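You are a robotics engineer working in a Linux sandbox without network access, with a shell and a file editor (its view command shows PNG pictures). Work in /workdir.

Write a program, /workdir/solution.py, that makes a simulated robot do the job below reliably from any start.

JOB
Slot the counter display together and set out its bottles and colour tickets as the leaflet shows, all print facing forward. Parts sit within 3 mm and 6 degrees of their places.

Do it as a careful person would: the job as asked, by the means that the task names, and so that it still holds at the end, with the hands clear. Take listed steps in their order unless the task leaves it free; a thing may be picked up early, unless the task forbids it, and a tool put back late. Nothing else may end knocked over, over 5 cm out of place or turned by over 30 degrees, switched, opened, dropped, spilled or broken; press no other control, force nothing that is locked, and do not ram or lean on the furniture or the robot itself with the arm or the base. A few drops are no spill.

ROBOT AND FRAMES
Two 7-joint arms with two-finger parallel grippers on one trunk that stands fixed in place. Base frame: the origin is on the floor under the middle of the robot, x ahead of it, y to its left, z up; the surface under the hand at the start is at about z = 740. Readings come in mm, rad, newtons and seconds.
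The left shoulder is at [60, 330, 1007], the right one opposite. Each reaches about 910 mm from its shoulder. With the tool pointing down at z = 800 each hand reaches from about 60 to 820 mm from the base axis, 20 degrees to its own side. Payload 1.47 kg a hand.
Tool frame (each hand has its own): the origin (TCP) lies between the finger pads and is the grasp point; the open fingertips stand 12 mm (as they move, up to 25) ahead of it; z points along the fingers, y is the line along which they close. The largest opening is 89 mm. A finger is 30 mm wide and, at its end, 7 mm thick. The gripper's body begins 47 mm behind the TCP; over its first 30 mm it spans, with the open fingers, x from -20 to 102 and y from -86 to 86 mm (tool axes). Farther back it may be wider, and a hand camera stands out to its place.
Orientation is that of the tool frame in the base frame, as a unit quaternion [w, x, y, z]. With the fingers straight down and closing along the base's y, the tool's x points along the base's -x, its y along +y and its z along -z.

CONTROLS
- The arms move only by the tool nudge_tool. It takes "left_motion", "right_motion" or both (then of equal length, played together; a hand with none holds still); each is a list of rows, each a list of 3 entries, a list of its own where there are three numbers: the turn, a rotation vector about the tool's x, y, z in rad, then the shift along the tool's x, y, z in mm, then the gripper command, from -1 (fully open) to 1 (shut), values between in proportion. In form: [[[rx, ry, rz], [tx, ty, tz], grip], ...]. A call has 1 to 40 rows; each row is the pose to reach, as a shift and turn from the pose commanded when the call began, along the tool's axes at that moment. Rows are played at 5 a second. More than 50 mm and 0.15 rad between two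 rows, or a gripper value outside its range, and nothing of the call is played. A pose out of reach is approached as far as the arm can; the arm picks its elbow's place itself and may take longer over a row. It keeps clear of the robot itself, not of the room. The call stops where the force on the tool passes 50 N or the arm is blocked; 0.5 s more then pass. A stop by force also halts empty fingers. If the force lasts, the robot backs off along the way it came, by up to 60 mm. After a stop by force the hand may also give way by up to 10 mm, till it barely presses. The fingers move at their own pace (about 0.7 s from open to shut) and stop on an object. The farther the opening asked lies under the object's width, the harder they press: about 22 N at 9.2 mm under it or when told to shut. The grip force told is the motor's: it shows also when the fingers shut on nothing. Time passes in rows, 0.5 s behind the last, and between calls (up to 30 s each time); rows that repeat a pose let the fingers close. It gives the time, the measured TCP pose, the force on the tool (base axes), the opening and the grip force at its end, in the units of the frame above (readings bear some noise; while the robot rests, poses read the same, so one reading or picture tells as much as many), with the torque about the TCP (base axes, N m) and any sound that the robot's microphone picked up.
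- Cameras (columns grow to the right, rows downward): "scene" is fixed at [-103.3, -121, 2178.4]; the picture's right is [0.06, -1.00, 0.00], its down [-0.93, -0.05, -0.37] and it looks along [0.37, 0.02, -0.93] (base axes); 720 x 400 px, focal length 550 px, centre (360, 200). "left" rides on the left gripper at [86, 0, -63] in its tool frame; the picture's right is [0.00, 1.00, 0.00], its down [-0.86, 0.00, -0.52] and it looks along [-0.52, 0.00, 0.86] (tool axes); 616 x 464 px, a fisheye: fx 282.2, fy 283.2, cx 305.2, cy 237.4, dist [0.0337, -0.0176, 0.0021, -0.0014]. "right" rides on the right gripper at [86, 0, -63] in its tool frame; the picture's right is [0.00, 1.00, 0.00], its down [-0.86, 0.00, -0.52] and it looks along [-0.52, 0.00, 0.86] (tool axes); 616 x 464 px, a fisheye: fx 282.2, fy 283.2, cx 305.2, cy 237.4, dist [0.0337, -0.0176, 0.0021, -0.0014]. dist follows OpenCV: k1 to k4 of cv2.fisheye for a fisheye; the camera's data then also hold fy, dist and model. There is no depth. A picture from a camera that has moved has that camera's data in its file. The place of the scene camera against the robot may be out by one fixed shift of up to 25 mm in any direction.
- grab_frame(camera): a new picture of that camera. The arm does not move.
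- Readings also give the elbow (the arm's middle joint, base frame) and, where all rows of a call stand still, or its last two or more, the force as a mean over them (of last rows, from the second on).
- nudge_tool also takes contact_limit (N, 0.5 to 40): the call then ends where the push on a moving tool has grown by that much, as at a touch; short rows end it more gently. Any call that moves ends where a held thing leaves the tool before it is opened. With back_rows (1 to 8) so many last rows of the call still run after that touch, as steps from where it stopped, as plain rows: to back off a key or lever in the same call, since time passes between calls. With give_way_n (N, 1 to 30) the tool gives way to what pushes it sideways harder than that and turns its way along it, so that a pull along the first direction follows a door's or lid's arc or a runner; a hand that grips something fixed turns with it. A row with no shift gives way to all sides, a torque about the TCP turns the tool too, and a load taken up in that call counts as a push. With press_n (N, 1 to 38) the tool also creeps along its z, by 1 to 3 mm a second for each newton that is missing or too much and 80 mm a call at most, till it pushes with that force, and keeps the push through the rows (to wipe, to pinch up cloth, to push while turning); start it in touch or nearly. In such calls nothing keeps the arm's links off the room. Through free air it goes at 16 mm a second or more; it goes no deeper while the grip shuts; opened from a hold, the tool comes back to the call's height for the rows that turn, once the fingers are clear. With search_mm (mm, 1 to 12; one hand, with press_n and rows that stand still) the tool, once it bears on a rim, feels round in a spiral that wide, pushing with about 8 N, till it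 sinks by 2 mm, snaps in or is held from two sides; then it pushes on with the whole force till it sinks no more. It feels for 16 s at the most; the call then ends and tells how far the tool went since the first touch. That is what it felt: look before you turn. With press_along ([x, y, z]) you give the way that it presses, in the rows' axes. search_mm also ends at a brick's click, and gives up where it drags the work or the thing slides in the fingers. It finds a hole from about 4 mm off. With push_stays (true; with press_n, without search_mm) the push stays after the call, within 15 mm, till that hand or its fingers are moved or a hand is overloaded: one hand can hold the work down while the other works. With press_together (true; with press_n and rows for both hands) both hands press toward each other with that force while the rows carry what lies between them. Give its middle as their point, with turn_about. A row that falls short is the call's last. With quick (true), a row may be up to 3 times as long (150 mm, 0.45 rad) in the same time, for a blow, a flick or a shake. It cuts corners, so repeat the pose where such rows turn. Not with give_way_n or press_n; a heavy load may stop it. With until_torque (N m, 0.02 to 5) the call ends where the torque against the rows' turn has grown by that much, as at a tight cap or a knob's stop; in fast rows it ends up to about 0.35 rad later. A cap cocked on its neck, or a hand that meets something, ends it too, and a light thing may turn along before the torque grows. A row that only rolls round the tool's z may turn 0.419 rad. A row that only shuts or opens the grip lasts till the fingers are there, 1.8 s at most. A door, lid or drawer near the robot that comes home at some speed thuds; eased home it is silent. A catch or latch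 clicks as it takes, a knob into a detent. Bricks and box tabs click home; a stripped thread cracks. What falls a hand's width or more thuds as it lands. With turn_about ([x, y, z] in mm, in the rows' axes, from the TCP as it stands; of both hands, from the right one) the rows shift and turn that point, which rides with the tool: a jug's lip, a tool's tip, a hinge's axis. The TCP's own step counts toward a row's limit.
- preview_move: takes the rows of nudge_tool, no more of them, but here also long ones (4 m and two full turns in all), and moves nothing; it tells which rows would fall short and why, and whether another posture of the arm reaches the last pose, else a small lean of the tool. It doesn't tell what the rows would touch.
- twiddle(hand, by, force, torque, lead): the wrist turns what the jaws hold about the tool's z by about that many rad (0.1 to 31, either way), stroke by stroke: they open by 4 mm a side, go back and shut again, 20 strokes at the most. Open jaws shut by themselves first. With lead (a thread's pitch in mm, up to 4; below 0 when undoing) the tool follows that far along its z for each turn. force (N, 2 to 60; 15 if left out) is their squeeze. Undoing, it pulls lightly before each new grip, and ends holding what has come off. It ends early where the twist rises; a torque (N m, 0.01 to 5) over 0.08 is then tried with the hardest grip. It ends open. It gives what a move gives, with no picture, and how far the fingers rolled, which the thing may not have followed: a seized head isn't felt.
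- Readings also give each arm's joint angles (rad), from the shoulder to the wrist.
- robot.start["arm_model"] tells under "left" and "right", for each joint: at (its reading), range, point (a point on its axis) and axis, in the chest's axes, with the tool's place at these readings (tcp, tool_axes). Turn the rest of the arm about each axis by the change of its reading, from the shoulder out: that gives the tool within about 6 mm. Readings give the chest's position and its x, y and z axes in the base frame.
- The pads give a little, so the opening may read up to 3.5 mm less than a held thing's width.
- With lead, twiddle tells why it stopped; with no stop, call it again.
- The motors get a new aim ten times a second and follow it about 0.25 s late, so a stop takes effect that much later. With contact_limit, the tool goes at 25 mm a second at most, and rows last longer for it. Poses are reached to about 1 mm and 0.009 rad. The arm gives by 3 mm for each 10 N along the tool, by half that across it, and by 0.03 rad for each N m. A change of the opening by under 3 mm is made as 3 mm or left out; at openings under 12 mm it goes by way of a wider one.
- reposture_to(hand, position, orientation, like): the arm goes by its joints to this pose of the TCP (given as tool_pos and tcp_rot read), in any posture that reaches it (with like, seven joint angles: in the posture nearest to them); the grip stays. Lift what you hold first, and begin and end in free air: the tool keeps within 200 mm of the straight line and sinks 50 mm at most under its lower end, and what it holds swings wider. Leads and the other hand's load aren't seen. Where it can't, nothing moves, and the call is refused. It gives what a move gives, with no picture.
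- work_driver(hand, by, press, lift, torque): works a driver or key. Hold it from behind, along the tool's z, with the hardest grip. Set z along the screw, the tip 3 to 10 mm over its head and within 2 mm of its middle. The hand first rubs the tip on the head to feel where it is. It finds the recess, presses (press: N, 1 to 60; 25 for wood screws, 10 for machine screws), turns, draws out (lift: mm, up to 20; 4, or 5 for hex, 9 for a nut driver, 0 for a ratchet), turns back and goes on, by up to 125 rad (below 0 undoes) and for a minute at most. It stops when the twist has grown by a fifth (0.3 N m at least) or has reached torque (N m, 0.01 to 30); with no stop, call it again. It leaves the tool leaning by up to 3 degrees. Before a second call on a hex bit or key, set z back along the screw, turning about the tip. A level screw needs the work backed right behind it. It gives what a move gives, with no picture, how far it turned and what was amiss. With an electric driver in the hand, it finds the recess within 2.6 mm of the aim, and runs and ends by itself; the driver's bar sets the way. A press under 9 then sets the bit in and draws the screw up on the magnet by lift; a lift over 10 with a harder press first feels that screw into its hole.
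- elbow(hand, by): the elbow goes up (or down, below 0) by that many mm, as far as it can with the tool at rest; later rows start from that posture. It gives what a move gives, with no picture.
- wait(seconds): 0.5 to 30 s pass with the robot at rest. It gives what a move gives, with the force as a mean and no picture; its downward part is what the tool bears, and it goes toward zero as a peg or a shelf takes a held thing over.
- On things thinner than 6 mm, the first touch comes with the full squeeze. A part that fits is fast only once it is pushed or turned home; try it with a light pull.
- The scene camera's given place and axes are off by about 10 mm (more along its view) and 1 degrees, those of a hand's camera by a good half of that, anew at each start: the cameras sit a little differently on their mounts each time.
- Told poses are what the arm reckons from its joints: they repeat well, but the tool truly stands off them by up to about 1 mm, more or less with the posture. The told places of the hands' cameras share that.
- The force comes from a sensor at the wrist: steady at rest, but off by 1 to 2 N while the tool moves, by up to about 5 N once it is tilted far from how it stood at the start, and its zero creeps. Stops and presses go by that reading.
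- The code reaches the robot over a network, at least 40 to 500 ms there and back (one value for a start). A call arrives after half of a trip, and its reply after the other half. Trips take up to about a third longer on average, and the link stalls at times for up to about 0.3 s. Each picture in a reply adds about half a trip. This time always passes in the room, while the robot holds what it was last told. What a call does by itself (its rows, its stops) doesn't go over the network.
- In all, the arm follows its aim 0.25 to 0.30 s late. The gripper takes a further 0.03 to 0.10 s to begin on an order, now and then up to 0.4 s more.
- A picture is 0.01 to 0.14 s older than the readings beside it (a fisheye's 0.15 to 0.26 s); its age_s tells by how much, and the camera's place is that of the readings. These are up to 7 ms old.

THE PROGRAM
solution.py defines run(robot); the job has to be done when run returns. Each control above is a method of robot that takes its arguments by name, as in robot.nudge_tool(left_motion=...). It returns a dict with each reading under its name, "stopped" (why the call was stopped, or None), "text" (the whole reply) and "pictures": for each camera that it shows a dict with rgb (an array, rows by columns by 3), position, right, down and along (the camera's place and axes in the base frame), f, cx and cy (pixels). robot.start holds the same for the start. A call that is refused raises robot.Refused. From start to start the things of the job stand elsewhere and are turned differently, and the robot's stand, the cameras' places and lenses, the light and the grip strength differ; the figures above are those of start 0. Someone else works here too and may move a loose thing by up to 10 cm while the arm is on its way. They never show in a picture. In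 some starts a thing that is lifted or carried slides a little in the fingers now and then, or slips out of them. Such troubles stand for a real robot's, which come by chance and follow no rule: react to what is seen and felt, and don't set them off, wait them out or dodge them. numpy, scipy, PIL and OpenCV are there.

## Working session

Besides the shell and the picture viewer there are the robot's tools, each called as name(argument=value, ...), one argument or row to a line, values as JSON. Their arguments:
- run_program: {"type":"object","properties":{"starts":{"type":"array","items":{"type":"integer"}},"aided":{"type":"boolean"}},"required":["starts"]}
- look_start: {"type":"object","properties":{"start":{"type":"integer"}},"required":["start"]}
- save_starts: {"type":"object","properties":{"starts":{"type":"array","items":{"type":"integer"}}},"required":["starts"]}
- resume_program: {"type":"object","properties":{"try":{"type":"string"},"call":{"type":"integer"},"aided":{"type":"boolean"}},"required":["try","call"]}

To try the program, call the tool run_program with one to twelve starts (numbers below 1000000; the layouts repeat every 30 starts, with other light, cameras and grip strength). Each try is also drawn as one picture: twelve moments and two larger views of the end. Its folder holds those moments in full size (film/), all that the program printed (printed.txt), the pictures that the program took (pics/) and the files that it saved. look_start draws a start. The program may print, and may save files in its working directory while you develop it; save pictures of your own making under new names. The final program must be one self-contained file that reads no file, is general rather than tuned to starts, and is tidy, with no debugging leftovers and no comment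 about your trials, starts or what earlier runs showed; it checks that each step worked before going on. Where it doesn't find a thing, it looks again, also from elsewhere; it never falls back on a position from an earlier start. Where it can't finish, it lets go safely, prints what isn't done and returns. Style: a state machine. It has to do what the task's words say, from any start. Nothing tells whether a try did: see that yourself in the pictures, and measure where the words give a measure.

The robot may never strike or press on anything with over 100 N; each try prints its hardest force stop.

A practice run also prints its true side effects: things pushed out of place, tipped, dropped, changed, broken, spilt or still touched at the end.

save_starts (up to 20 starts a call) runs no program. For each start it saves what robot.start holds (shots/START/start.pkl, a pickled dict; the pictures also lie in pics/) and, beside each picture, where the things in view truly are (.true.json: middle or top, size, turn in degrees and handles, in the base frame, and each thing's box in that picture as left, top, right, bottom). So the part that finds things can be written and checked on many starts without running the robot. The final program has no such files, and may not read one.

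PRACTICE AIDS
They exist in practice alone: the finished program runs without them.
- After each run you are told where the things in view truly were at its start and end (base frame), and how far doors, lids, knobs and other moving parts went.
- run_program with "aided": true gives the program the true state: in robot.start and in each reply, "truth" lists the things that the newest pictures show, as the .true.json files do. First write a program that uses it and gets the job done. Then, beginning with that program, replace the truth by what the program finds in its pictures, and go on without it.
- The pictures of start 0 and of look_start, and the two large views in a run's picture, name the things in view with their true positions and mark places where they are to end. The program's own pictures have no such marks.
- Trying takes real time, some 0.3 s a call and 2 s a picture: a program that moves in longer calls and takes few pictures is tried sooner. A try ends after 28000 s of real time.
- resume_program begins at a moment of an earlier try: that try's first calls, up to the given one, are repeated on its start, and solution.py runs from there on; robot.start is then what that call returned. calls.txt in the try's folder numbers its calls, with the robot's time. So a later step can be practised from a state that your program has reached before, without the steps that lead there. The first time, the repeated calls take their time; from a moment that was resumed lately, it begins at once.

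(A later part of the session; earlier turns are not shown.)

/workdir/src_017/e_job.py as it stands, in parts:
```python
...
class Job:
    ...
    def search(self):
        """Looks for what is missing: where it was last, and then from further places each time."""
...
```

```bash
cd /workdir; sed -n 340,670p src/e_job.py; cat src/dev.py src/resume.py src/build.py
```

```text
        self.room = self.base.pose
        self.locate_missing(wide, .55)
        share = share_of(*fit(close + wide, doubts, self.solids, (2.5, 2), mounts=True)[self.base])
        self.room = self.base.pose
        DEV.calibrated(self, share, close, wide)  #DEV
        if share < .6:
            raise Trouble('the cameras do not agree on the base')
        self.read_marks(close)
        return self.choose

    def search(self):
        """Looks for what is missing: where it was last, and then from further places each time."""
        right = [((-90, -280, 20), 10, 78, 340), ((-60, -520, 0), -20, 75, 300), ((-40, -480, 0), -30, 50, 300)]
        left = [((-90, 280, 0), 0, 75, 340), ((40, 300, 0), -10, 58, 320), ((-120, 40, 0), -30, 62, 300)]
        far = [((200, 250, 0), -10, 60, 300), ((180, 0, 0), -30, 62, 320), ((60, 480, 0), 20, 65, 320)]
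        middle = [((-120, -60, 0), 30, 62, 300), ((150, -150, 0), 20, 65, 320), ((0, 0, 0), 40, 70, 320)]
        rounds, first, views = [(self.right, right), (self.right, middle), (self.left, left), (self.left, far)], self.missing()[0], []
        if first.kind in ('strip', 'tier'):
            rounds = rounds[2:] + rounds[1::-1]
        if first.last_place is not None:
            arm = min(self.arms, key=lambda arm: np.linalg.norm(arm.shoulder - first.last_place))
            point, bearing = carried(inverse(self.room), first.last_place) * [1, 1, 0], arm.bearing(first.last_place)
            rounds.insert(0, (arm, [(point, bearing + 25, 75, 300), (point, bearing - 25, 50, 280)]))
        for (arm, sights), enough in zip(rounds * 2, (.55, .5, .5, .5, .45, .42, .42)):
            if self.missing():
                new = self.tour(arm, sights)
                self.recheck(self.things, new)
                views = views[-3:] * (enough < .5) + new
                self.locate_missing(views, enough)
        for thing in self.missing():
            print(f'the {thing.name} was not found')
            thing.given_up = True
        return self.choose

    # ---- states: one thing

    def choose(self):
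        """Takes up the next step of the leaflet, or what has to come before it."""
        if self.missing():
            return self.search
        for place in self.places:
            if place.thing.pose is not None and place.tries and not place.thing.done:
                place.thing.done = place.is_filled(self.base)
        todo = [place for place in self.places if not place.thing.done and not place.thing.given_up
                and all(taker.done for taker in place.takers)]
        if not todo:
            return self.review
        alike = [place for place in todo if place.takers == todo[0].takers and place.thing.kind == 'bottle']
        place = min(alike, key=lambda place: (place.tries // 3, place.thing.lies()), default=todo[0])
        place.tries += 1
        if place.tries > MOST_TRIES:
            place.thing.given_up = True
            return self.choose
        if place.thing is self.sign and self.header.pose is not None and clearance(self.sign.boxes(), self.header.boxes(), 60) < 60:
            self.place = Place(self.header, inverse(self.base.pose) @ self.room @ STRIP_HOLDERS[0], [(10, 'x')], final=False)
        elif place.thing.kind == 'bottle' and place.thing.lies():
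            self.place = self.standing_room(place.thing)
        else:
            self.place = place
        self.variant = (place.tries - 1) // 2
        return self.approach

    def standing_room(self, bottle):
        """The free spot where a lying bottle is easiest to stand up."""
        others, solids = self.obstacles(bottle), self.solids(bottle)
        spots = [self.room @ shift(*point) for point in self.ground(np.arange(-190, 150, 45), np.arange(-400, 401, 45)) if point[2] == MAT_Z]
        spots = [spot for spot in spots if clearance(placed(spot, bottle.shape.boxes), solids, 45) >= 45]
        spots.sort(key=lambda spot: np.linalg.norm(spot[:3, 3] - bottle.middle()))
        plans = [(grasp.cost, spot) for spot in spots[:25] for grasp in plan_grasps(self.arms, bottle, spot, 0, others, 1)]
        if not plans:
            raise Trouble(f'there is no way to stand the {bottle.name} up')
        return Place(bottle, inverse(self.base.pose) @ min(plans, key=lambda plan: plan[0])[1], [], final=False)

    def approach(self):
        """Brings a hand over the thing, and makes sure that it and its neighbours are still there."""
        thing, goal = self.place.thing, self.place.goal(self.base)
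        grasps = plan_grasps(self.arms, thing, goal, self.place.depth, self.obstacles(thing), 6 + 3 * self.variant)
        for grasp in grasps[3 * self.variant:] + grasps[:3 * self.variant]:
            arm = grasp.arm
            hover = perch(arm, grasp.taking(thing), 50, self.obstacles(), grasp.opening, 10)
            if hover is not None and self.make_room(arm, [grasp.taking(thing), grasp.giving(goal)]):
                DEV.plan(self, grasp, goal, grasps)  #DEV
                if self.travel(arm, hover, grasp.opening):
                    break
        else:
            raise Trouble(f'there is no way to grasp the {thing.name}')
        self.grasp, views, before = grasp, self.snap(arm), thing.pose
        share = self.confirm(thing, views)
        DEV.fitted(self, 'hover', views, [thing], share, before)  #DEV
        if share < .35:
            thing.pose = before
            if not thing.vouched:
                thing.lose()
        self.recheck([other for other in self.things if other is not thing and not other.done and other.pose is not None
                      and np.linalg.norm(other.middle() - hover[:3, 3]) < 260], views)
        if self.missing() or apart(thing.pose, before)[0] > 8 or self.place.final and self.place.is_filled(self.base):
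            return self.choose
        return self.take

    def take(self):
        thing, grasp, arm = self.place.thing, self.grasp, self.grasp.arm
        pose, thing.vouched = grasp.taking(thing), False
        if arm.feel(arm.eased(raised(pose, 32)), 4, 5) or arm.feel(raised(pose, 12), 3, 4) or arm.feel(pose, 3, 3):
            return self.back_off
        arm.set_fingers(0, pose)
        DEV.note('closed', arm.read('opening'), grasp.width, arm.read('wrist_force'))  #DEV
        if abs(arm.read('opening') - grasp.width + 1) > 3.5:
            return self.back_off
        self.origin, others = thing.pose, self.solids(thing)
        lift = next((height for height in range(14, 70, 6) if clearance(placed(raised(thing.pose, height), thing.shape.boxes), others) > 3), 14)
        arm.load, arm.grip, arm.width = thing, grasp.grip, arm.read('opening')
        if arm.feel(raised(pose, lift), 10, 4) and arm.feel(raised(pose, lift), 18, 2):
            arm.feel(pose, 3, 2)
            arm.load = None
            return self.back_off
        return self.carry

    def back_off(self):
        """Leaves a thing that could not be taken, to look at it afresh."""
        DEV.note('NOTE back off', self.place.thing.name)  #DEV
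        self.grasp.arm.set_fingers(self.grasp.opening)
        self.rise(self.grasp.arm)
        self.place.thing.lose()
        return self.choose

    def rise(self, arm):
        """Feels a hand's way up into free air."""
        arm.sag = 0
        for _ in range(6):
            if arm.gap(arm.pose, self.obstacles()) > 8 or arm.feel(arm.eased(raised(arm.aim, 18)), 10, 4):
                break

    def carry(self):
        """Brings the thing over its place, if possible so high that it may slide in the fingers on the way."""
        arm, place = self.grasp.arm, self.place
        self.target = place.goal(self.base) @ turn('z', self.grasp.spin)
        for arm.sag in (SAG, SAG / 2, 0):
            hover = perch(arm, self.target @ arm.grip, place.depth + 18 + arm.sag, self.obstacles(), None, 9)
            if hover is not None and self.travel(arm, hover):
                return self.align
        raise Trouble(f'there is no way to the place of the {place.thing.name}')

    def measure_held(self, views):
        """Fits the thing in the fingers, where it may have slid, together with its takers."""
        arm, thing = self.grasp.arm, self.place.thing
        pads, wide = arm.pose @ shift(0, 0, tip_length(arm.width) - 10), min(self.place.tries, 2)
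        slides = [shift(0, 0, -drop) @ pads @ shift(x, 0, 0) @ turn('y', angle) @ inverse(pads) @ thing.pose
                  for x in around(4 * wide, 4) for drop in range(-4 * wide, 37, 4) for angle in around(9 * wide, 3)]
        seeds = likeliest(views, thing, np.array(slides), 3, self.solids(thing), 2)
        before = thing.pose  #DEV
        share = self.best_fit(thing, views, [(thing.pose, FIRM, thing.pose)] + [(seed, SLIDING, pads) for seed in seeds], self.anchors())
        DEV.fitted(self, 'held', views, [thing, self.base, *self.place.takers], share, before)  #DEV
        return share

    def align(self):
        """The free hand looks at the thing and its place, from other sides at each try."""
        arm, place, thing, watcher = self.grasp.arm, self.place, self.place.thing, self.other(self.grasp.arm)
        focus, small = carried(self.target, (0, 0, place.depth + 22)), thing.kind in ('bottle', 'ticket')
        azimuths = [(-40,) if small else (-72, -20), (-60, -5), (-85, -35)][(place.tries - 1) % 3]
        distance = {'panel': 240, 'bottle': 240, 'ticket': 180}.get(thing.kind, 280)
        views = [view for azimuth in azimuths for view in self.look(watcher, focus, azimuth * watcher.side, 36, distance, screens=self.solids(thing))]
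        views += self.snap(arm) if thing.kind not in ('panel', 'strip') or not views else []
        if self.measure_held(views) < .35:
            thing.pose = arm.pose @ inverse(arm.grip)
            if place.tries % 3 == 1:
                raise Trouble(f'the {thing.name} is not seen in the fingers')
        arm.grip, arm.sag = inverse(thing.pose) @ arm.pose, 0
        self.target = place.goal(self.base) @ turn('z', self.grasp.spin)
        seated = self.target @ arm.grip
        if place.final and (arm.strain(seated) == np.inf or clearance(arm.boxes(seated), self.obstacles()) < -4):
            return self.put_back
        return self.insert

    def stand(self):
        """Where the held thing's foot is from its seat."""
        return self.place.thing.pose[:3, 3] - self.target[:3, 3]

    def lower(self, offset, height, force, step):
        """Steers the held thing's foot to a point over its seat. Returns whether it met something."""
        arm = self.grasp.arm
        axes = (self.target @ arm.grip)[:3, :3]
        lever = axes @ arm.asked_axes.T @ (arm.pose - self.place.thing.pose)[:3, 3]
        met = arm.feel(frame(self.target[:3, 3] + [*offset, height] + lever, axes), force, step)
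        DEV.lowered(self, height, offset, met)  #DEV
        return met

    def wriggle(self, offset):
        """Finds the way on for a thing that has caught on an edge. Returns the offset that lets it pass."""
        caught = self.stand()[2]
        ways = min(self.place.stages, key=lambda stage: abs(stage[0] - caught))[1]
        for probe in probes(ways):
            there = offset + probe
            if probe.any() and ways == 'x':
                self.lower(self.stand()[:2], caught - .7, 6, 1)
                self.lower(there, caught - .7, 4, .4)
                there = np.array([self.stand()[0], offset[1]])
            elif probe.any():
                self.lower(self.stand()[:2], caught + 1.8, 5, 2)
                self.lower(there, caught + 1.2, 5, 2)
            if not self.lower(there, caught - 3.5, 2.5 if probe.any() else 4, .9) or self.stand()[2] < max(SEAT_PLAY, caught - 2):
                return there
        raise Trouble(f'the {self.place.thing.name} does not go in')

    def insert(self):
        """Feels the thing down into its seat."""
        arm, place, offset = self.grasp.arm, self.place, np.zeros(2)
        if arm.feel(arm.eased(raised(self.target @ arm.grip, place.depth + 14)), 3, 4):
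            raise Trouble(f'the {place.thing.name} met something over its place')
        arm.settle(raised(self.target @ arm.grip, place.depth + 9))
        marks = [(place.depth + 5, 2)]
        for height, _ in [*place.stages, (0, '')]:
            marks += [(height + 2, 2.5), (height - 2.5, .9)]
        for height, step in marks:
            while height < self.stand()[2] - .5 and self.lower(offset, height, 2.5, step):
                if self.stand()[2] < SEAT_PLAY or not place.stages:
                    return self.release
                offset = self.wriggle(offset)
        if not self.lower(offset, -9, 2.5, .9):
            raise Trouble(f'nothing bears the {place.thing.name}')
        return self.release

    def release(self):
        """Lets go; a long thing could have turned in the fingers, so a picture has to show both its ends down."""
        arm, place, thing = self.grasp.arm, self.place, self.place.thing
        if place.entry:
            aside = carried(inverse(self.base.pose @ place.seat), thing.pose[:3, 3])[1]
            if abs(aside) > 1:
                arm.feel(shift(*self.base.pose[:3, 1] * -aside) @ arm.aim, 3, 1)
        if thing.kind in ('panel', 'strip', 'tier') and self.measure_held(self.snap(self.other(arm))) > .45:
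            ends = thing.shape.points[thing.shape.points[:, 2] < 13]
            if (carried(inverse(self.target) @ thing.pose, ends) - ends)[:, 2].max() > 5:
                arm.grip = inverse(thing.pose) @ arm.pose
                raise Trouble(f'the {thing.name} is not down in its seat')
        thing.pose, others, here = self.target, self.obstacles(), arm.aim
        room = [(min(1.5, clearance(arm.boxes(shift(-back, 0, 0) @ here, arm.width + more), others)) - back / 9, more, back)
                for more in (5.5, 8) + (11,) * (thing.kind != 'tier') for back in (0, 1.5)]
        _, more, back = max(room)
        arm.load, here = None, shift(-back, 0, 0) @ here
        arm.set_fingers(arm.width + more, here)
        return self.withdraw

    def withdraw(self):
        arm = self.grasp.arm
        here = arm.aim
        arm.feel(raised(here, 16), 6, 4)
        hover = perch(arm, here, 45, self.obstacles(), None, 10)
        if hover is None or arm.feel(arm.eased(raised(here, 34)), 6, 5) or arm.feel(hover, 6, 5):
            self.rise(arm)
        return self.inspect

    def inspect(self):
        """Checks that the thing stays where it belongs."""
        place, thing, views = self.place, self.place.thing, self.snap(*self.arms)
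        heights = np.array([raised(self.target, height) for height in np.arange(0, place.depth + 4, 3)])
        seeds = likeliest(views, thing, heights, 2.5, self.solids(thing), 1)
        doubt = SEATED.get(thing.kind, FIRM) if place.final else RESTING[thing.kind]
        share = self.best_fit(thing, views, [(self.target, doubt, self.target)] + [(seed, LOOSE, seed) for seed in seeds], self.anchors())
        DEV.fitted(self, 'inspect', views, [thing, self.base, *place.takers], share, self.target)  #DEV
        DEV.note('misfit', *np.round(place.misfit(self.base), 2))  #DEV
        if share < .35:
            thing.lose()
        for arm in self.arms:
            arm.snags = []
        return self.choose

    # ---- states: trouble and the end

    def recover(self):
        """Gets the hands into free air, and goes on from what is then in them."""
        if self.room is None or self.place is None:
            return self.raise_arms
        for arm in self.arms:
            if arm.load and not arm.holds():
                arm.load.lose()
                arm.load = None
                arm.set_fingers(arm.width + 8)
            self.rise(arm)
        if self.grasp and self.grasp.arm.load:
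            if self.place.tries % 3 == 0 and self.place.final:
                return self.put_back
            self.place.tries += 1
            return self.carry if self.place.tries <= MOST_TRIES else self.stop
        for arm in self.arms:
            self.go_home(arm)
        return self.choose

    def put_back(self):
        """Returns a thing that will not go in to where it came from, to be grasped anew."""
        thing = self.place.thing
        stages = {'bottle': [], 'tier': [], 'panel': [(10, 'y')]}.get(thing.kind, [(10, 'x')])
        self.place, self.grasp.spin = Place(thing, inverse(self.base.pose) @ self.origin, stages, final=False), 0
        return self.carry

    def review(self):
        """Looks the whole display over, and once more takes up what is not as it should be."""
        self.reviews += 1
        views = self.tour(self.left, [((-20, 20, 60), -25, 40, 300)]) + self.tour(self.right, [((-20, -20, 60), 25, 40, 300)])
        DEV.review(self, views)  #DEV
        self.recheck(self.things, views)
        if self.reviews > 1 or all(thing.done for thing in self.things):
            return self.stop
        for place in self.places:
            place.thing.given_up, place.tries = False, min(place.tries, MOST_TRIES - 3)
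        return self.choose

    def stop(self):
        """Sets down what is still held, takes the hands away and tells how the job stands."""
        for arm in self.arms:
            try:
                if arm.load:
                    arm.feel(raised(arm.pose, -150), 3, 4)
                    arm.load = None
                    arm.set_fingers(arm.width + 10)
                    self.rise(arm)
                self.go_home(arm)
            except Trouble as trouble:
                print(f'trouble: {trouble}')
        undone = [thing.name for thing in self.things if not thing.done]
        print('not done: ' + ', '.join(undone) if undone else 'the display is complete')
        DEV.finish(self)  #DEV
        return None


def run(robot):
    job = Job(robot)
    job.run(job.raise_arms)


import pickle, time
class Dev:
    def __init__(s):
        s.f=None; s.n=0; s.clock=0; s.calls=0; s.truth=[]; s.k=0; s.t0=time.time(); s.job=None; s.save=True; s.snaps={}
    def note(s,*a):
        if s.f is None: s.f=open('log.txt','w'); s.c=open('calls.log','w')
        print(f'{s.clock:4.0f} #{s.calls}',*[str(x).replace('np.float64','') for x in a],file=s.f,flush=True)
    def call(s,control,args,r):
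        s.calls+=1; s.clock=r.get('clock',s.clock)
        if s.f is None: s.note('begin')
        if r.get('truth') is not None and control=='grab_frame': s.truth=r['truth'] if not isinstance(r['truth'],dict) else r['truth'].get('things',[])
        if control=='grab_frame':
            s.n+=1; s.last_pic=r['pictures'][args['camera']]
            return
        h=args.get('hand') or ('left' if 'left_motion' in args else 'right')
        if control!='wait': print(s.calls,s.clock,control,h,len(args.get(h+'_motion',[])),args.get('contact_limit'),r[h+'_tool_pos'],r[h+'_joint angles'],r[h+'_elbow'],'F',r[h+'_wrist_force'],r[h+'_ft_torque'],r[h+'_opening'],r['stopped'],file=s.c,flush=True)
        if r['stopped'] and 'as much as was asked' not in r['stopped']: s.note('STOP',r['stopped'][:100])
        for line in r['text'].split('\n'):
            if 'sound' in line or 'thud' in line or 'click' in line: s.note('SOUND',line)
    def state(s,job,state):
        s.job=job
        if s.save and job.room is not None: s.snapshot(job,state)
        if state.__name__ in('approach','search','recover','back_off','survey','review','stop','put_back'): s.note('==',state.__name__,job.place.thing.name if job.place else '','real',round(time.time()-s.t0))
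    def snapshot(s,job,state):
        p,g=job.place,job.grasp
        d=dict(state=state.__name__,n=s.n,k=s.k,calls=s.calls,things={t.name:{k:v for k,v in vars(t).items() if k!='shape'} for t in [job.base,*job.things]},tries=[q.tries for q in job.places],
               arms=[dict({k:v for k,v in vars(a).items() if k not in('link','camera','load','model','chest','shoulder')},load=a.load and a.load.name,camera=vars(a.camera)) for a in job.arms],
               place=None if p is None else job.places.index(p) if p in job.places else dict(vars(p),thing=p.thing.name,takers=()),
               grasp=g and dict(vars(g),arm=g.arm.name),job={k:v for k,v in vars(job).items() if isinstance(v,(int,float,bool,np.ndarray))})
        s.snaps[s.calls]=d
        with open('states.pkl','ab') as f: pickle.dump(d,f)
    def restore(s,job,d):
        by={t.name:t for t in [job.base,*job.things]}
        for n,v in d['things'].items(): vars(by[n]).update(v)
        for q,n in zip(job.places,d['tries']): q.tries=n
        for a,v in zip(job.arms,d['arms']):
            v=dict(v); vars(a.camera).update(v.pop('camera')); v.pop('rest',0); v['load']=by.get(v['load']); vars(a).update(v)
        p=d['place']
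        if isinstance(p,int): job.place=job.places[p]
        elif p: job.place=Place(by[p['thing']],p['seat'],p['stages'],final=False); vars(job.place).update(dict(p,thing=by[p['thing']]))
        if d['grasp']: job.grasp=Grasp.__new__(Grasp); vars(job.grasp).update(dict(d['grasp'],arm=getattr(job,d['grasp']['arm'])))
        vars(job).update(d['job']); job.room=d['job'].get('room',job.base.pose); s.calls=d['calls']; return getattr(job,d['state'])
    def views(s,views):
        for k,v in enumerate(views): v.index=s.n-len(views)+k+1
    def true(s,thing):
        key={'panel':'panel','bottle':thing.name.split()[0]+' dummy','tier':thing.colour,'ticket':'ticket'}.get(thing.kind) or thing.name.split()[-1 if 'rail' in thing.name else 0]
        c=carried(thing.pose,(0,0,thing.shape.height/2)); T=[t for t in s.truth if key in t['name']]
        if not T: return ''
        t=min(T,key=lambda t:np.linalg.norm(c-t['centre'])); return f"err {(c-t['centre']).round(1)} tilt {t['tilt']}"
    def where(s,job,thing):
        if thing.pose is None: return 'None'
        k=inverse(job.base.pose)@thing.pose
        return f"{k[:3,3].round(1)} r{np.degrees(unscrew(k)[3:]).round(1)} {s.true(thing)}"
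    def found(s,job,thing,shares): s.note('found',thing.name,[float(x) for x in shares],s.where(job,thing))
    def dump(s,job,tag,views,things,extra=None):
        if not s.save: return
        s.k+=1
        d=dict(views=[dict(index=v.index,told=v.told,mount=v.camera.mount,balance=v.camera.balance,error=v.error,robot=v.robot_boxes,hand='left' if v.camera is job.left.camera else 'right') for v in views],
               poses={t.name:t.pose for t in [job.base,*job.things]},things=[t.name for t in things],extra=extra,reading={k:v for k,v in job.link.reading.items() if k not in('pictures','truth','text')})
        pickle.dump(d,open(f'f{s.k:03d}_{tag}.pkl','wb'))
    def calibrated(s,job,share,close,wide):
        s.note('cal',round(share,2),len(close),len(wide),job.base.pose[:3,3].round(2),(unscrew(job.base.pose)[3:]*1e3).round(1),*[(unscrew(a.camera.mount)*[1,1,1,1e3,1e3,1e3]).round(1) for a in job.arms],'view err',np.array([unscrew(v.error)*[1,1,1,1e3,1e3,1e3] for v in close+wide]).std(0).round(2))
        s.dump(job,'survey',close+wide,[job.base]+[t for t in job.things if t.pose is not None])
    def fitted(s,job,tag,views,things,share,before):
        t=things[0]; s.dump(job,tag,views,things,before)
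        d=unscrew(inverse(before)@t.pose)
        s.note(f'f{s.k}',tag,len(views),round(share,2),'moved',d[:3].round(1),np.degrees(d[3:]).round(1),s.where(job,t) if tag!='held' else s.true(t),*[f'{o.name[0]}:{np.degrees(unscrew(o.pose)[3]):.1f}' for o in things[1:] if o.kind=='panel'])
    def plan(s,job,g,goal,grasps):
        t=job.place.thing; s.note('plan',t.name,grasps.index(g),round(g.cost,1),g.arm.name,g.grip[:3,3].round(),round(heading(g.taking(t))),round(heading(g.giving(goal))),'lean',round(apart(attitude(heading(g.grip)),g.grip)[1]),g.tilt)
    def review(s,job,views):
        s.dump(job,'review',views,[t for t in job.things if t.pose is not None]); out=[]
        for t in job.things:
            if t.pose is not None:
                p=t.pose; h,c=fit(views,{t:LOOSE/2},job.solids,(4,2.5,2))[t]; out.append(f"{t.name}:{h/max(c,1):.2f}/{c}/{job.place_of(t).misfit(job.base)[0]:.1f}"); t.pose=p
        s.note(f'review f{s.k}',*out)
    def lowered(s,job,height,offset,met):
        arm=job.grasp.arm; d=unscrew(inverse(job.target)@job.place.thing.pose)
        if met or height<0: s.note('  low',round(height,1),offset.round(1),'MET' if met else '',job.stand().round(1),(d[3:]*1e3).round())
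    def finish(s,job):
        s.note('END',[t.name for t in job.things if not t.done],'troubles',job.troubles,'pics',s.n,'real',round(time.time()-s.t0))
DEV=Dev(); np.set_printoptions(suppress=True,linewidth=250)
RESUME=None
def resumed(robot):
    import base64,zlib
    d=pickle.loads(zlib.decompress(base64.b64decode(RESUME)))
    robot.start.setdefault('arm_model',d['arm_model']); robot.start['pictures']={h:{'rgb':np.random.randint(150,170,(40,40,3))} for h in('left','right')}
    job=Job(robot); first=DEV.restore(job,d); return job,first
"""python src/resume.py RUNDIR [CALL [extra.py]] : list states, or write a solution that resumes at that call"""
import sys,pickle,zlib,base64,os
sys.path.insert(0,os.path.dirname(__file__)); import build
def states(run):
    out=[]
    with open(run+'/states.pkl','rb') as f:
        while True:
            try: out.append(pickle.load(f))
            except EOFError: return out
if __name__=='__main__':
    S=states(sys.argv[1])
    if len(sys.argv)==2:
        print(' '.join(f"{d['calls']}:{d['state']}"+(f"[{d['place'] if isinstance(d['place'],int) else 'tmp'}]" if d['state']=='approach' else '') for d in S)); sys.exit()
    d=[d for d in S if d['calls']==int(sys.argv[2])][0]; print(d['state'])
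    d['arm_model']=pickle.load(open('/workdir/shots/0/start.pkl','rb'))['arm_model']
    s=build.source(True)+f"RESUME={base64.b64encode(zlib.compress(pickle.dumps(d)))!r}\ndef run(robot):\n    job,first=resumed(robot); job.run(first)\n"
    if len(sys.argv)>3: s+=open(sys.argv[3]).read()
    open('/workdir/solution.py','w').write(s)
import sys,glob,os
D=os.path.dirname(os.path.abspath(__file__))
def source(dev=True):
    parts=[open(f).read() for f in sorted(glob.glob(D+'/[a-z]_*.py'))]
    if dev: return ''.join(parts)+open(D+'/dev.py').read()
    return ''.join(l for l in ''.join(parts).splitlines(True) if not l.rstrip().endswith('#DEV'))
if __name__=='__main__':
    s=source('final' not in sys.argv); compile(s,'s','exec'); open(D+'/../solution.py','w').write(s); print(s.count('\n'),'lines')
```

```bash
cd /workdir; cat w/off.py; cat w/lg.sh; ls runs/017_start35 | head -30; ls runs/017_start35/film; grep -n "TROUBLE\|STOP\|SOUND" runs/017_start35/log.txt | head; sed -n 1,60p runs/017_start35/calls.log | tail -12 | cut -c1-260
```

```text
"""offline helpers: S = solution namespace; pics(run); load(run, fNNN); overlay"""
import sys,glob,json,pickle,os,types,numpy as np,cv2
sys.path.insert(0,'/workdir/src'); import build
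S=types.ModuleType('S'); exec(compile(build.source(True),'/workdir/solution.py','exec'),S.__dict__)
S.DEV.note=lambda *a: print(*a) if S.DEV.loud else None
S.DEV.loud=True; S.DEV.save=False
def rd(run):
    if os.path.isdir(str(run)): return run
    g=sorted(glob.glob(f'/workdir/runs/{run}*')) if '_' not in run else sorted(glob.glob('/workdir/runs/%s*start%s'%tuple(run.split('_'))))
    return g[0]
def pic(path):
    j=json.load(open(path[:-4]+'.json')); j=j.get('camera',j) if isinstance(j.get('camera'),dict) else j
    p={k:(np.array(v) if isinstance(v,list) else v) for k,v in j.items()}
    p['rgb']=cv2.imread(path)[...,::-1].copy(); p['hand']=path.split('_')[-1][:-4]; return p
def picfiles(run): return [None]+[f for f in sorted(glob.glob(rd(run)+'/pics/*.png'),key=lambda f:int(os.path.basename(f).split('_')[0])) if not os.path.basename(f).startswith('000')]
class Fake:
    class Refused(Exception): pass
    def __init__(s,i=0): s.start=pickle.load(open(f'/workdir/shots/{i}/start.pkl','rb'))
def job(i=0): return S.Job(Fake(i))
def load(run,k):
    d=pickle.load(open(glob.glob(rd(run)+f'/f{k:03d}_*.pkl')[0],'rb')); J=job(); F=picfiles(run); V=[]
    J.link.reading={**J.link.reading,**d['reading']}
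    for t in [J.base,*J.things]: t.pose=d['poses'][t.name]
    for v in d['views']:
        cam=getattr(J,v['hand']).camera; cam.mount=v['mount']; cam.balance=v['balance']
        p=pic(F[v['index']]); assert np.linalg.norm(p['position']-v['told'][:3,3])<.5,(p['position'],v['told'])
        w=S.View(p,cam,v['robot']); w.told=v['told']; w.error=v['error']; w.index=v['index']; w.raw=p['rgb']; V.append(w)
    J.room=J.base.pose; J.by={t.name:t for t in [J.base,*J.things]}
    return J,V,[J.by[n] for n in d['things']],d
def overlay(v,things,solids,scale=2,crop=None,reach=2,edges=True,raw=False):
    img=np.clip(v.rgb*215,0,255).astype(np.uint8) if not raw else v.raw
    x0=y0=0
    if crop is not None:
        x0,y0,x1,y1=[int(c) for c in crop]; pad=cv2.copyMakeBorder(img,400,400,400,400,0); img=pad[y0+400:y1+400,x0+400:x1+400]
    img=cv2.resize(img,None,fx=scale,fy=scale,interpolation=cv2.INTER_CUBIC)
    def P(p): return tuple(int(round(c*16)) for c in (p-[x0,y0]+.5)*scale-.5)
    for t in things:
        if t.pose is None: continue
        o=solids(t); w,pts,n=S.visible(v,t,o)
        if not len(w): continue
        _,local,_,seen,across,trust=S.trace(v,t,o,reach)
        px=v.project(S.carried(t.pose,local)); good=abs(((seen-px)*across).sum(1))<1.1
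        for p in v.project(pts):
            ok=len(px) and (np.linalg.norm(px[good]-p,axis=1)<.01).any()
            cv2.circle(img,P(p),int(16*(1 if scale<3 else 1.5)),(0,200,0) if ok else (255,0,0),-1,cv2.LINE_AA,4)
    return img
def focus(v,t,margin=25,size=None):
    p=v.project(S.carried(t.pose,t.shape.points.astype(float))); p=np.clip(p,0,[616,464]); c=(p.min(0)+p.max(0))/2; h=(size or (p.max(0)-p.min(0)).max()/2+margin)
    return [*(c-h),*(c+h)]
def upright(v,img):
    a=v.pose[:3,:3].T@[0,0,1]; b=v.pose[:3,:3].T@[1,0,0]
    d=a[:2] if np.hypot(*a[:2])>.35 else b[:2]
    k=int(round(np.degrees(np.arctan2(d[0],-d[1]))/90))%4
    return np.ascontiguousarray(np.rot90(img,k))
def sheet(imgs,path='/workdir/w/a.png',cols=2):
    h=max(i.shape[0] for i in imgs); w=max(i.shape[1] for i in imgs); cols=min(cols,len(imgs)); rows=-(-len(imgs)//cols)
    out=np.zeros((rows*h,cols*w,3),np.uint8)
    for k,i in enumerate(imgs): out[k//cols*h:k//cols*h+i.shape[0],k%cols*w:k%cols*w+i.shape[1]]=i
    cv2.imwrite(path,out[...,::-1])
if __name__=='__main__':
    # off.py run f1 f2 ... : zoomed overlays of the first thing in each dump
    run=sys.argv[1]; imgs=[]; size=int(os.environ.get('SZ',520))
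    for k in sys.argv[2:]:
        J,V,T,d=load(run,int(k))
        for v in V:
            if os.environ.get('FULL'): imgs.append(upright(v,overlay(v,T,J.solids,size/616))); continue
            c=focus(v,T[0]); imgs.append(upright(v,overlay(v,T,J.solids,size/(int(c[2])-int(c[0])),c)))
    sheet(imgs,cols=int(os.environ.get('COLS',3)))
#!/bin/bash
# brief log: only odd things
python3 - "$@" <<'P'
import sys,re,glob
run=sys.argv[1]; d=run if '/' in run else sorted(glob.glob('/workdir/runs/%s*start%s'%tuple(run.split('_'))))[0]
L=open(d+'/log.txt').read().split('\n'); cur=''; low=0; last=None; rep=0
def out(s):
    global last,rep
    k=re.sub(r'^\s*\d+ #\d+ ','',s)
    if k==last: rep+=1; return
    if rep: print(f'    (x{rep} more)'); rep=0
    last=k; print(s[:175])
for l in L:
    w=l.split()
    if len(w)<3: continue
    k=w[2]
    if k=='low':
        if 'MET' in l: low+=1
        continue
    if k=='==' :
        if low>4: out(f'     [{cur}: {low} contacts]')
        low=0
        if w[3]=='approach': cur=' '.join(w[4:-2])
        if w[3] in('search','put_back'): out(l)
        continue
    if k=='found':
        sh=[float(x) for x in re.search(r'\[(.*?)\]',l).group(1).split(',') if x.strip()] or [0]
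        e=re.search(r'err \[(.*?)\]',l)
        if max(sh)<.55 or (e and 'ticket' not in l and max(abs(float(x)) for x in e.group(1).split())>2.5): out(l)
    elif re.match(r'f\d+',k):
        e=re.search(r'err \[(.*?)\]',l); m=re.search(r'moved \[(.*?)\] \[(.*?)\]',l)
        mv=max(abs(float(x)) for x in m.group(1).split()); rt=max(abs(float(x)) for x in m.group(2).split())
        if float(w[5])<.4 or (e and 'ticket' not in cur and max(abs(float(x)) for x in e.group(1).split())>2.5) or mv>4 or rt>3: out(l.replace(' moved',' '+cur+' mv'))
    elif k=='misfit':
        if float(w[3])>2 or float(w[4])>2.5: out(l+' '+cur)
    elif k in('TROUBLE','STOP','END','SOUND','NOTE'): out(l)
P
calls.log
calls.txt
f001_survey.pkl
f002_hover.pkl
f003_hover.pkl
f004_held.pkl
f005_held.pkl
f006_held.pkl
f007_held.pkl
f008_held.pkl
f009_inspect.pkl
f010_hover.pkl
f011_held.pkl
f012_held.pkl
f013_inspect.pkl
f014_hover.pkl
f015_held.pkl
f016_inspect.pkl
f017_review.pkl
f018_review.pkl
film
film.png
log.txt
pics
printed.txt
solution.py
states.pkl
00_0s.png
01_45s.png
02_71s.png
03_107s.png
04_193s.png
05_276s.png
06_348s.png
07_478s.png
08_656s.png
09_854s.png
10_955s.png
11_1107s.png
30: 166 #74 STOP stopped in row 4 (left hand): the held thing left the tool; the commanded pose is now the measured o
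31: 166 #74 TROUBLE the left side panel left the fingers
64: 416 #230 TROUBLE the right side panel does not go in
91: 537 #315 TROUBLE the right side panel does not go in
114: 645 #389 TROUBLE the right side panel does not go in
149: 814 #491 TROUBLE there is no way to grasp the amber ticket
152: 832 #496 TROUBLE there is no way to grasp the amber ticket
155: 832 #496 TROUBLE there is no way to grasp the amber ticket
158: 832 #496 TROUBLE there is no way to grasp the amber ticket
161: 832 #496 TROUBLE there is no way to grasp the amber ticket
83 182.5 reposture_to left 0 None [325.4, 330.4, 1117.4] [-0.01, -0.696, 0.007, 2.204, 0.003, 1.634, -0.009] [-87.9, 328.1, 1264.9] F [-0.3, -0.4, 0.2] [0.06, -0.06, 0.0] 14.0 None
84 185.9 nudge_tool left 14 None [595.0, 48.1, 958.5] [0.08, 0.225, 0.489, 1.972, -0.665, 0.611, 1.025] [167.9, 297.2, 1282.2] F [0.5, -0.8, 1.5] [0.11, 0.16, 0.06] 14.0 None
87 192.6 nudge_tool left 22 None [646.2, 85.5, 961.2] [0.115, 0.531, 0.316, 1.389, -0.016, 1.155, 2.122] [248.1, 292.0, 1234.0] F [-0.6, -0.3, -0.2] [0.06, -0.09, 0.02] 14.0 None
88 194.8 nudge_tool left 8 None [663.8, 98.4, 963.0] [0.112, 0.358, 0.239, 1.74, 0.162, 0.682, 2.571] [207.9, 301.1, 1264.0] F [-0.8, -0.6, 0.7] [0.11, -0.09, 0.06] 14.0 None
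91 201.3 nudge_tool left 20 None [402.7, 276.0, 1080.8] [-0.168, -0.393, 0.223, 2.077, 0.141, 1.529, 0.571] [-2.0, 307.9, 1297.0] F [-0.2, -0.4, -0.2] [0.07, -0.04, 0.0] 14.0 None
92 203.1 nudge_tool left 6 None [325.1, 330.4, 1116.3] [-0.065, -0.696, 0.038, 2.208, 0.026, 1.634, -0.033] [-87.1, 317.8, 1265.0] F [-0.2, -0.4, 0.4] [0.08, -0.03, 0.01] 14.0 None
93 205.6 nudge_tool right 8 None [465.4, -216.9, 1017.8] [0.038, -0.557, 0.227, 2.595, 0.215, 0.579, -0.148] [-52.0, -322.2, 1283.0] F [1.0, -1.0, -0.9] [0.14, 0.04, 0.09] 30.0 None
96 208.0 reposture_to right 0 None [465.7, -217.2, 1018.1] [0.267, -0.546, 0.005, 2.601, -0.007, 0.564, 0.014] [-43.0, -358.1, 1284.9] F [0.9, -0.7, -1.0] [0.11, 0.03, 0.07] 30.0 None
97 210.3 nudge_tool right 8 None [518.3, -363.6, 957.6] [-0.312, -0.288, 0.291, 2.534, -0.386, 0.449, 0.822] [30.9, -305.0, 1302.0] F [0.2, -1.1, -1.3] [0.1, -0.07, 0.04] 30.0 None
100 217.0 nudge_tool right 22 None [548.5, -350.3, 969.5] [0.059, 0.066, -0.094, 1.957, -0.016, 1.122, -1.325] [132.1, -330.9, 1296.0] F [-0.5, -0.1, 0.3] [0.01, -0.09, 0.0] 30.0 None
101 220.8 nudge_tool right 16 None [570.2, -342.1, 977.0] [0.096, -0.091, -0.056, 2.238, -0.36, 0.672, -2.33] [86.1, -330.0, 1303.8] F [0.2, -0.7, -1.0] [0.07, -0.04, 0.04] 30.0 None
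104 225.1 nudge_tool right 9 None [518.9, -69.1, 973.1] [0.339, 0.194, 0.194, 1.789, -0.042, 1.164, -2.068] [156.9, -285.0, 1284.9] F [-0.2, 0.1, 0.1] [-0.03, -0.05, 0.01] 30.0 None
```

View /workdir/runs/017_start35/film.png

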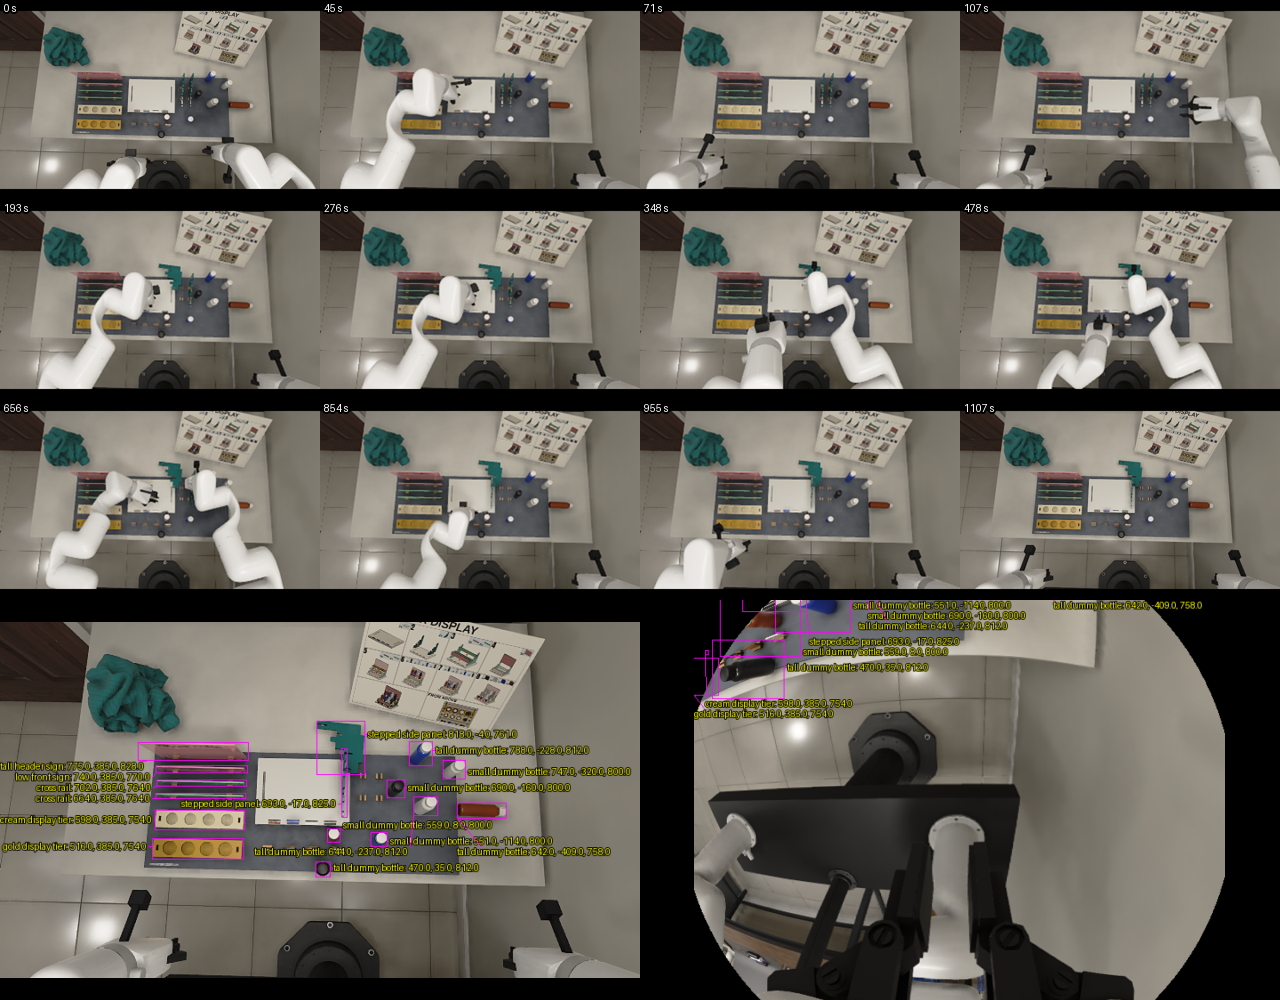

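```bash
cd /workdir; for r in 35:74 51:77 38:372; do s=${r%:*}; c=${r#*:}; echo == $s; awk -v c=$c '$1>=c-5 && $1<=c+1' runs/017_start$s/calls.log | sed -E 's/\[[-0-9., ]*\] \[[-0-9., ]*\] F/F/' | cut -c1-230; done; grep -n "left the" runs/017_start57/log.txt; cat runs/017_start35/printed.txt | head -20; sed -n 70,78p runs/017_start35/calls.txt | cut -c1-300
```

```text
== 35
69 157.8 nudge_tool left 5 3 [707.4, -75.1, 835.8] F [0.3, -0.3, 1.6] [0.04, 0.12, 0.02] 20.4 None
70 159.4 nudge_tool left 5 3 [706.0, -74.7, 823.2] F [0.3, -0.3, 1.6] [0.05, 0.11, 0.01] 20.4 None
71 161.2 nudge_tool left 4 None [707.1, -74.7, 823.3] F [-1.0, 0.2, 3.2] [0.07, 0.12, -0.04] 6.0 None
72 162.5 nudge_tool left 4 10 [706.7, -74.2, 836.7] F [0.2, -0.2, 0.5] [0.03, 0.1, 0.01] 6.0 None
73 164.2 nudge_tool left 4 None [707.0, -74.8, 901.7] F [0.2, -0.3, 0.4] [0.05, 0.09, 0.01] 6.0 None
74 165.8 nudge_tool left 9 None [702.3, 47.1, 893.5] F [0.1, -0.4, 1.2] [0.06, 0.07, 0.02] 0.0 stopped in row 4 (left hand): the held thing left the tool; the commanded pose is now the measured one
75 167.4 nudge_tool left 4 None [702.4, 46.9, 893.7] F [0.0, -0.3, 1.5] [0.04, 0.07, 0.01] 14.0 None
== 51
72 166.4 nudge_tool left 5 3 [659.1, -74.6, 845.4] F [-0.3, 0.2, 0.3] [-0.02, -0.03, 0.0] 19.8 None
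73 168.1 nudge_tool left 5 3 [658.8, -74.6, 832.2] F [0.0, -0.1, 0.3] [0.01, 0.02, 0.02] 19.8 None
74 169.8 nudge_tool left 4 None [658.7, -74.8, 832.2] F [-0.1, -0.6, 0.3] [-0.02, 0.04, 0.03] 6.1 None
75 171.2 nudge_tool left 4 10 [658.6, -73.3, 846.0] F [-0.4, -0.1, -0.8] [0.02, -0.03, 0.0] 6.1 None
76 173.0 nudge_tool left 4 None [659.2, -73.0, 910.5] F [-0.4, -0.3, -1.2] [0.03, -0.06, 0.02] 6.1 None
77 175.8 nudge_tool left 9 None [649.3, 208.9, 894.2] F [-0.4, 0.2, 0.1] [-0.03, -0.04, -0.01] 0.0 stopped in row 9 (left hand): the held thing left the tool; the commanded pose is now the measured one
78 177.6 nudge_tool left 4 None [649.2, 208.7, 894.2] F [-0.4, -0.3, 0.0] [0.03, -0.05, 0.01] 14.1 None
== 38
367 713.7 nudge_tool left 5 3 [564.9, 461.5, 789.9] F [-0.2, -0.1, -0.8] [0.02, -0.03, -0.02] 24.8 None
368 715.4 nudge_tool left 5 3 [564.8, 460.7, 777.9] F [0.0, 0.0, -0.3] [0.0, -0.01, -0.02] 24.8 None
369 717.2 nudge_tool left 4 None [564.7, 461.4, 778.4] F [-0.6, -1.1, 1.2] [-0.05, 0.02, -0.03] 16.3 None
370 718.8 nudge_tool left 4 10 [565.2, 461.4, 791.9] F [-0.4, 0.3, -1.8] [0.0, -0.08, -0.02] 16.3 None
371 721.1 nudge_tool left 7 None [565.3, 461.0, 896.6] F [-0.4, 0.4, -2.0] [-0.02, -0.08, -0.03] 16.3 None
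372 723.6 nudge_tool left 10 None [597.9, 215.6, 890.8] F [-0.2, 0.5, -0.2] [-0.06, -0.04, -0.03] 0.0 stopped in row 9 (left hand): the held thing left the tool; the commanded pose is now the measured one
373 725.3 nudge_tool left 4 None [598.1, 215.5, 890.8] F [-0.2, 0.3, -0.4] [-0.05, -0.02, -0.03] 24.1 None
110: 844 #459 STOP stopped in row 4 (left hand): the held thing left the tool; the commanded pose is now the measured o
111: 844 #459 TROUBLE the gold tier left the fingers
the left side panel was not found
the left side panel was not found
not done: left side panel, middle rail, rear rail, front sign, header sign, cream tier, gold tier, tall amber bottle, tall blue bottle, tall white bottle, tall black bottle, small amber bottle, small blue bottle, small white bottle, small black bottle, amber ticket, white ticket, black ticket
70 159.4 s nudge_tool
71 161.2 s nudge_tool
72 162.5 s nudge_tool
73 164.2 s nudge_tool
74 165.8 s nudge_tool
75 167.4 s nudge_tool
76 169.0 s nudge_tool
77 170.6 s nudge_tool
78 171.8 s nudge_tool
```

```bash
cd /workdir; for s in 31 33 34 35 36 37 38 39 49 51 55 57; do echo == $s; grep -E "^ *[0-9]+ #[0-9]+ f[0-9]+ held" runs/017_start$s/log.txt | python3 -c "
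import sys,re
for l in sys.stdin:
    m=re.search(r'moved \[(.*?)\] \[(.*?)\]',l); mv=[float(x) for x in m.group(1).split()]
    if max(map(abs,mv))>3: print('   ',l.split()[0],mv,m.group(2))
"; grep -h "left the fingers" runs/017_start$s/log.txt; done; grep -h "left the fingers" runs/016*/log.txt runs/015*/log.txt
```

```text
== 31
== 33
== 34
== 35
 166 #74 TROUBLE the left side panel left the fingers
== 36
== 37
== 38
 724 #372 TROUBLE the cream tier left the fingers
== 39
== 49
== 51
    485 [-0.2, -0.4, -4.8] -0.1  0.8 -0.1
 176 #77 TROUBLE the left side panel left the fingers
== 55
    234 [1.0, -0.1, -13.0]  0.  -0.4  0. 
    995 [-1.5, -0.1, -4.4]  2.1  0.4 -0. 
    2252 [1.5, 0.3, -7.6]  0.1 -3.2 -0. 
== 57
 844 #459 TROUBLE the gold tier left the fingers
1587 #794 TROUBLE the amber ticket left the fingersgrep: runs/015*/log.txt: No such file or directory
```

```bash
cd /workdir/w; ls ../runs/017_start33/f*_* | sed 's/.*\///' | tr '\n' ' '; grep -n "== approach" ../runs/017_start33/log.txt | tail -6; grep "hover\|held\|inspect" ../runs/017_start33/log.txt | tail -14 | cut -c1-60
```

```text
f001_survey.pkl f002_hover.pkl f003_held.pkl f004_held.pkl f005_inspect.pkl f006_hover.pkl f007_held.pkl f008_held.pkl f009_inspect.pkl f010_hover.pkl f011_held.pkl f012_held.pkl f013_inspect.pkl f014_hover.pkl f015_held.pkl f016_held.pkl f017_inspect.pkl f018_hover.pkl f019_held.pkl f020_held.pkl f021_inspect.pkl f022_hover.pkl f023_held.pkl f024_held.pkl f025_inspect.pkl f026_hover.pkl f027_held.pkl f028_held.pkl f029_inspect.pkl f030_hover.pkl f031_held.pkl f032_held.pkl f033_inspect.pkl f034_hover.pkl f035_held.pkl f036_held.pkl f037_inspect.pkl f038_hover.pkl f039_held.pkl f040_inspect.pkl f041_hover.pkl f042_held.pkl f043_inspect.pkl f044_hover.pkl f045_held.pkl f046_inspect.pkl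 f047_hover.pkl f048_held.pkl f049_inspect.pkl f050_hover.pkl f051_held.pkl f052_inspect.pkl f053_hover.pkl f054_held.pkl f055_inspect.pkl f056_hover.pkl f057_held.pkl f058_inspect.pkl f059_hover.pkl f060_held.pkl f061_inspect.pkl f062_hover.pkl f063_held.pkl f064_inspect.pkl f065_hover.pkl f066_held.pkl f067_inspect.pkl f068_hover.pkl f069_held.pkl f070_inspect.pkl f071_hover.pkl f072_held.pkl f073_inspect.pkl f074_review.pkl 159:1235 #660 == approach small white bottle real 2007
167:1286 #692 == approach small black bottle real 2057
175:1338 #725 == approach amber ticket real 2114
184:1417 #782 == approach blue ticket real 2201
194:1478 #817 == approach white ticket real 2271
202:1535 #855 == approach black ticket real 2334
1319 #711 f60 held 2 0.62 moved [-0.2  0.4 -0.6] [ 0.3  0.  
1338 #725 f61 inspect 2 0.75 moved [0.1 0.3 0.1] [-0.  -0.5 
1355 #731 f62 hover 1 0.81 moved [ 0.1  0.2 -0.1] [ 0.  -0.2
1395 #766 f63 held 2 0.77 moved [0.3 0.2 0.3] [-0.  -0.2 -0.
1417 #782 f64 inspect 2 0.81 moved [-0.1  0.4 -0. ] [ 0.  -0
1433 #788 f65 hover 1 0.81 moved [ 0.1  0.  -0.1] [-0.   0.1
1456 #801 f66 held 2 0.78 moved [0.4 0.9 0.1] [-0.1 -0.2 -0.
1478 #817 f67 inspect 2 0.79 moved [-0.2 -0.2 -0.3] [ 0.  -0
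1492 #822 f68 hover 1 0.8 moved [-0.   0.1  0. ] [0.  0.1 0.
1516 #841 f69 held 2 0.79 moved [0.1 0.1 0. ] [-0.  -0.2  0.
1535 #855 f70 inspect 2 0.7 moved [-0.   0.1  0.1] [ 0.1 -0.
1554 #864 f71 hover 1 0.81 moved [ 0.  -0.2 -0.1] [-0.   0.1
1576 #879 f72 held 2 0.71 moved [0.4 0.4 0.4] [-0.1  0.   0.
1600 #896 f73 inspect 2 0.76 moved [-0.2 -0.3  0.4] [ 0.  0.
```

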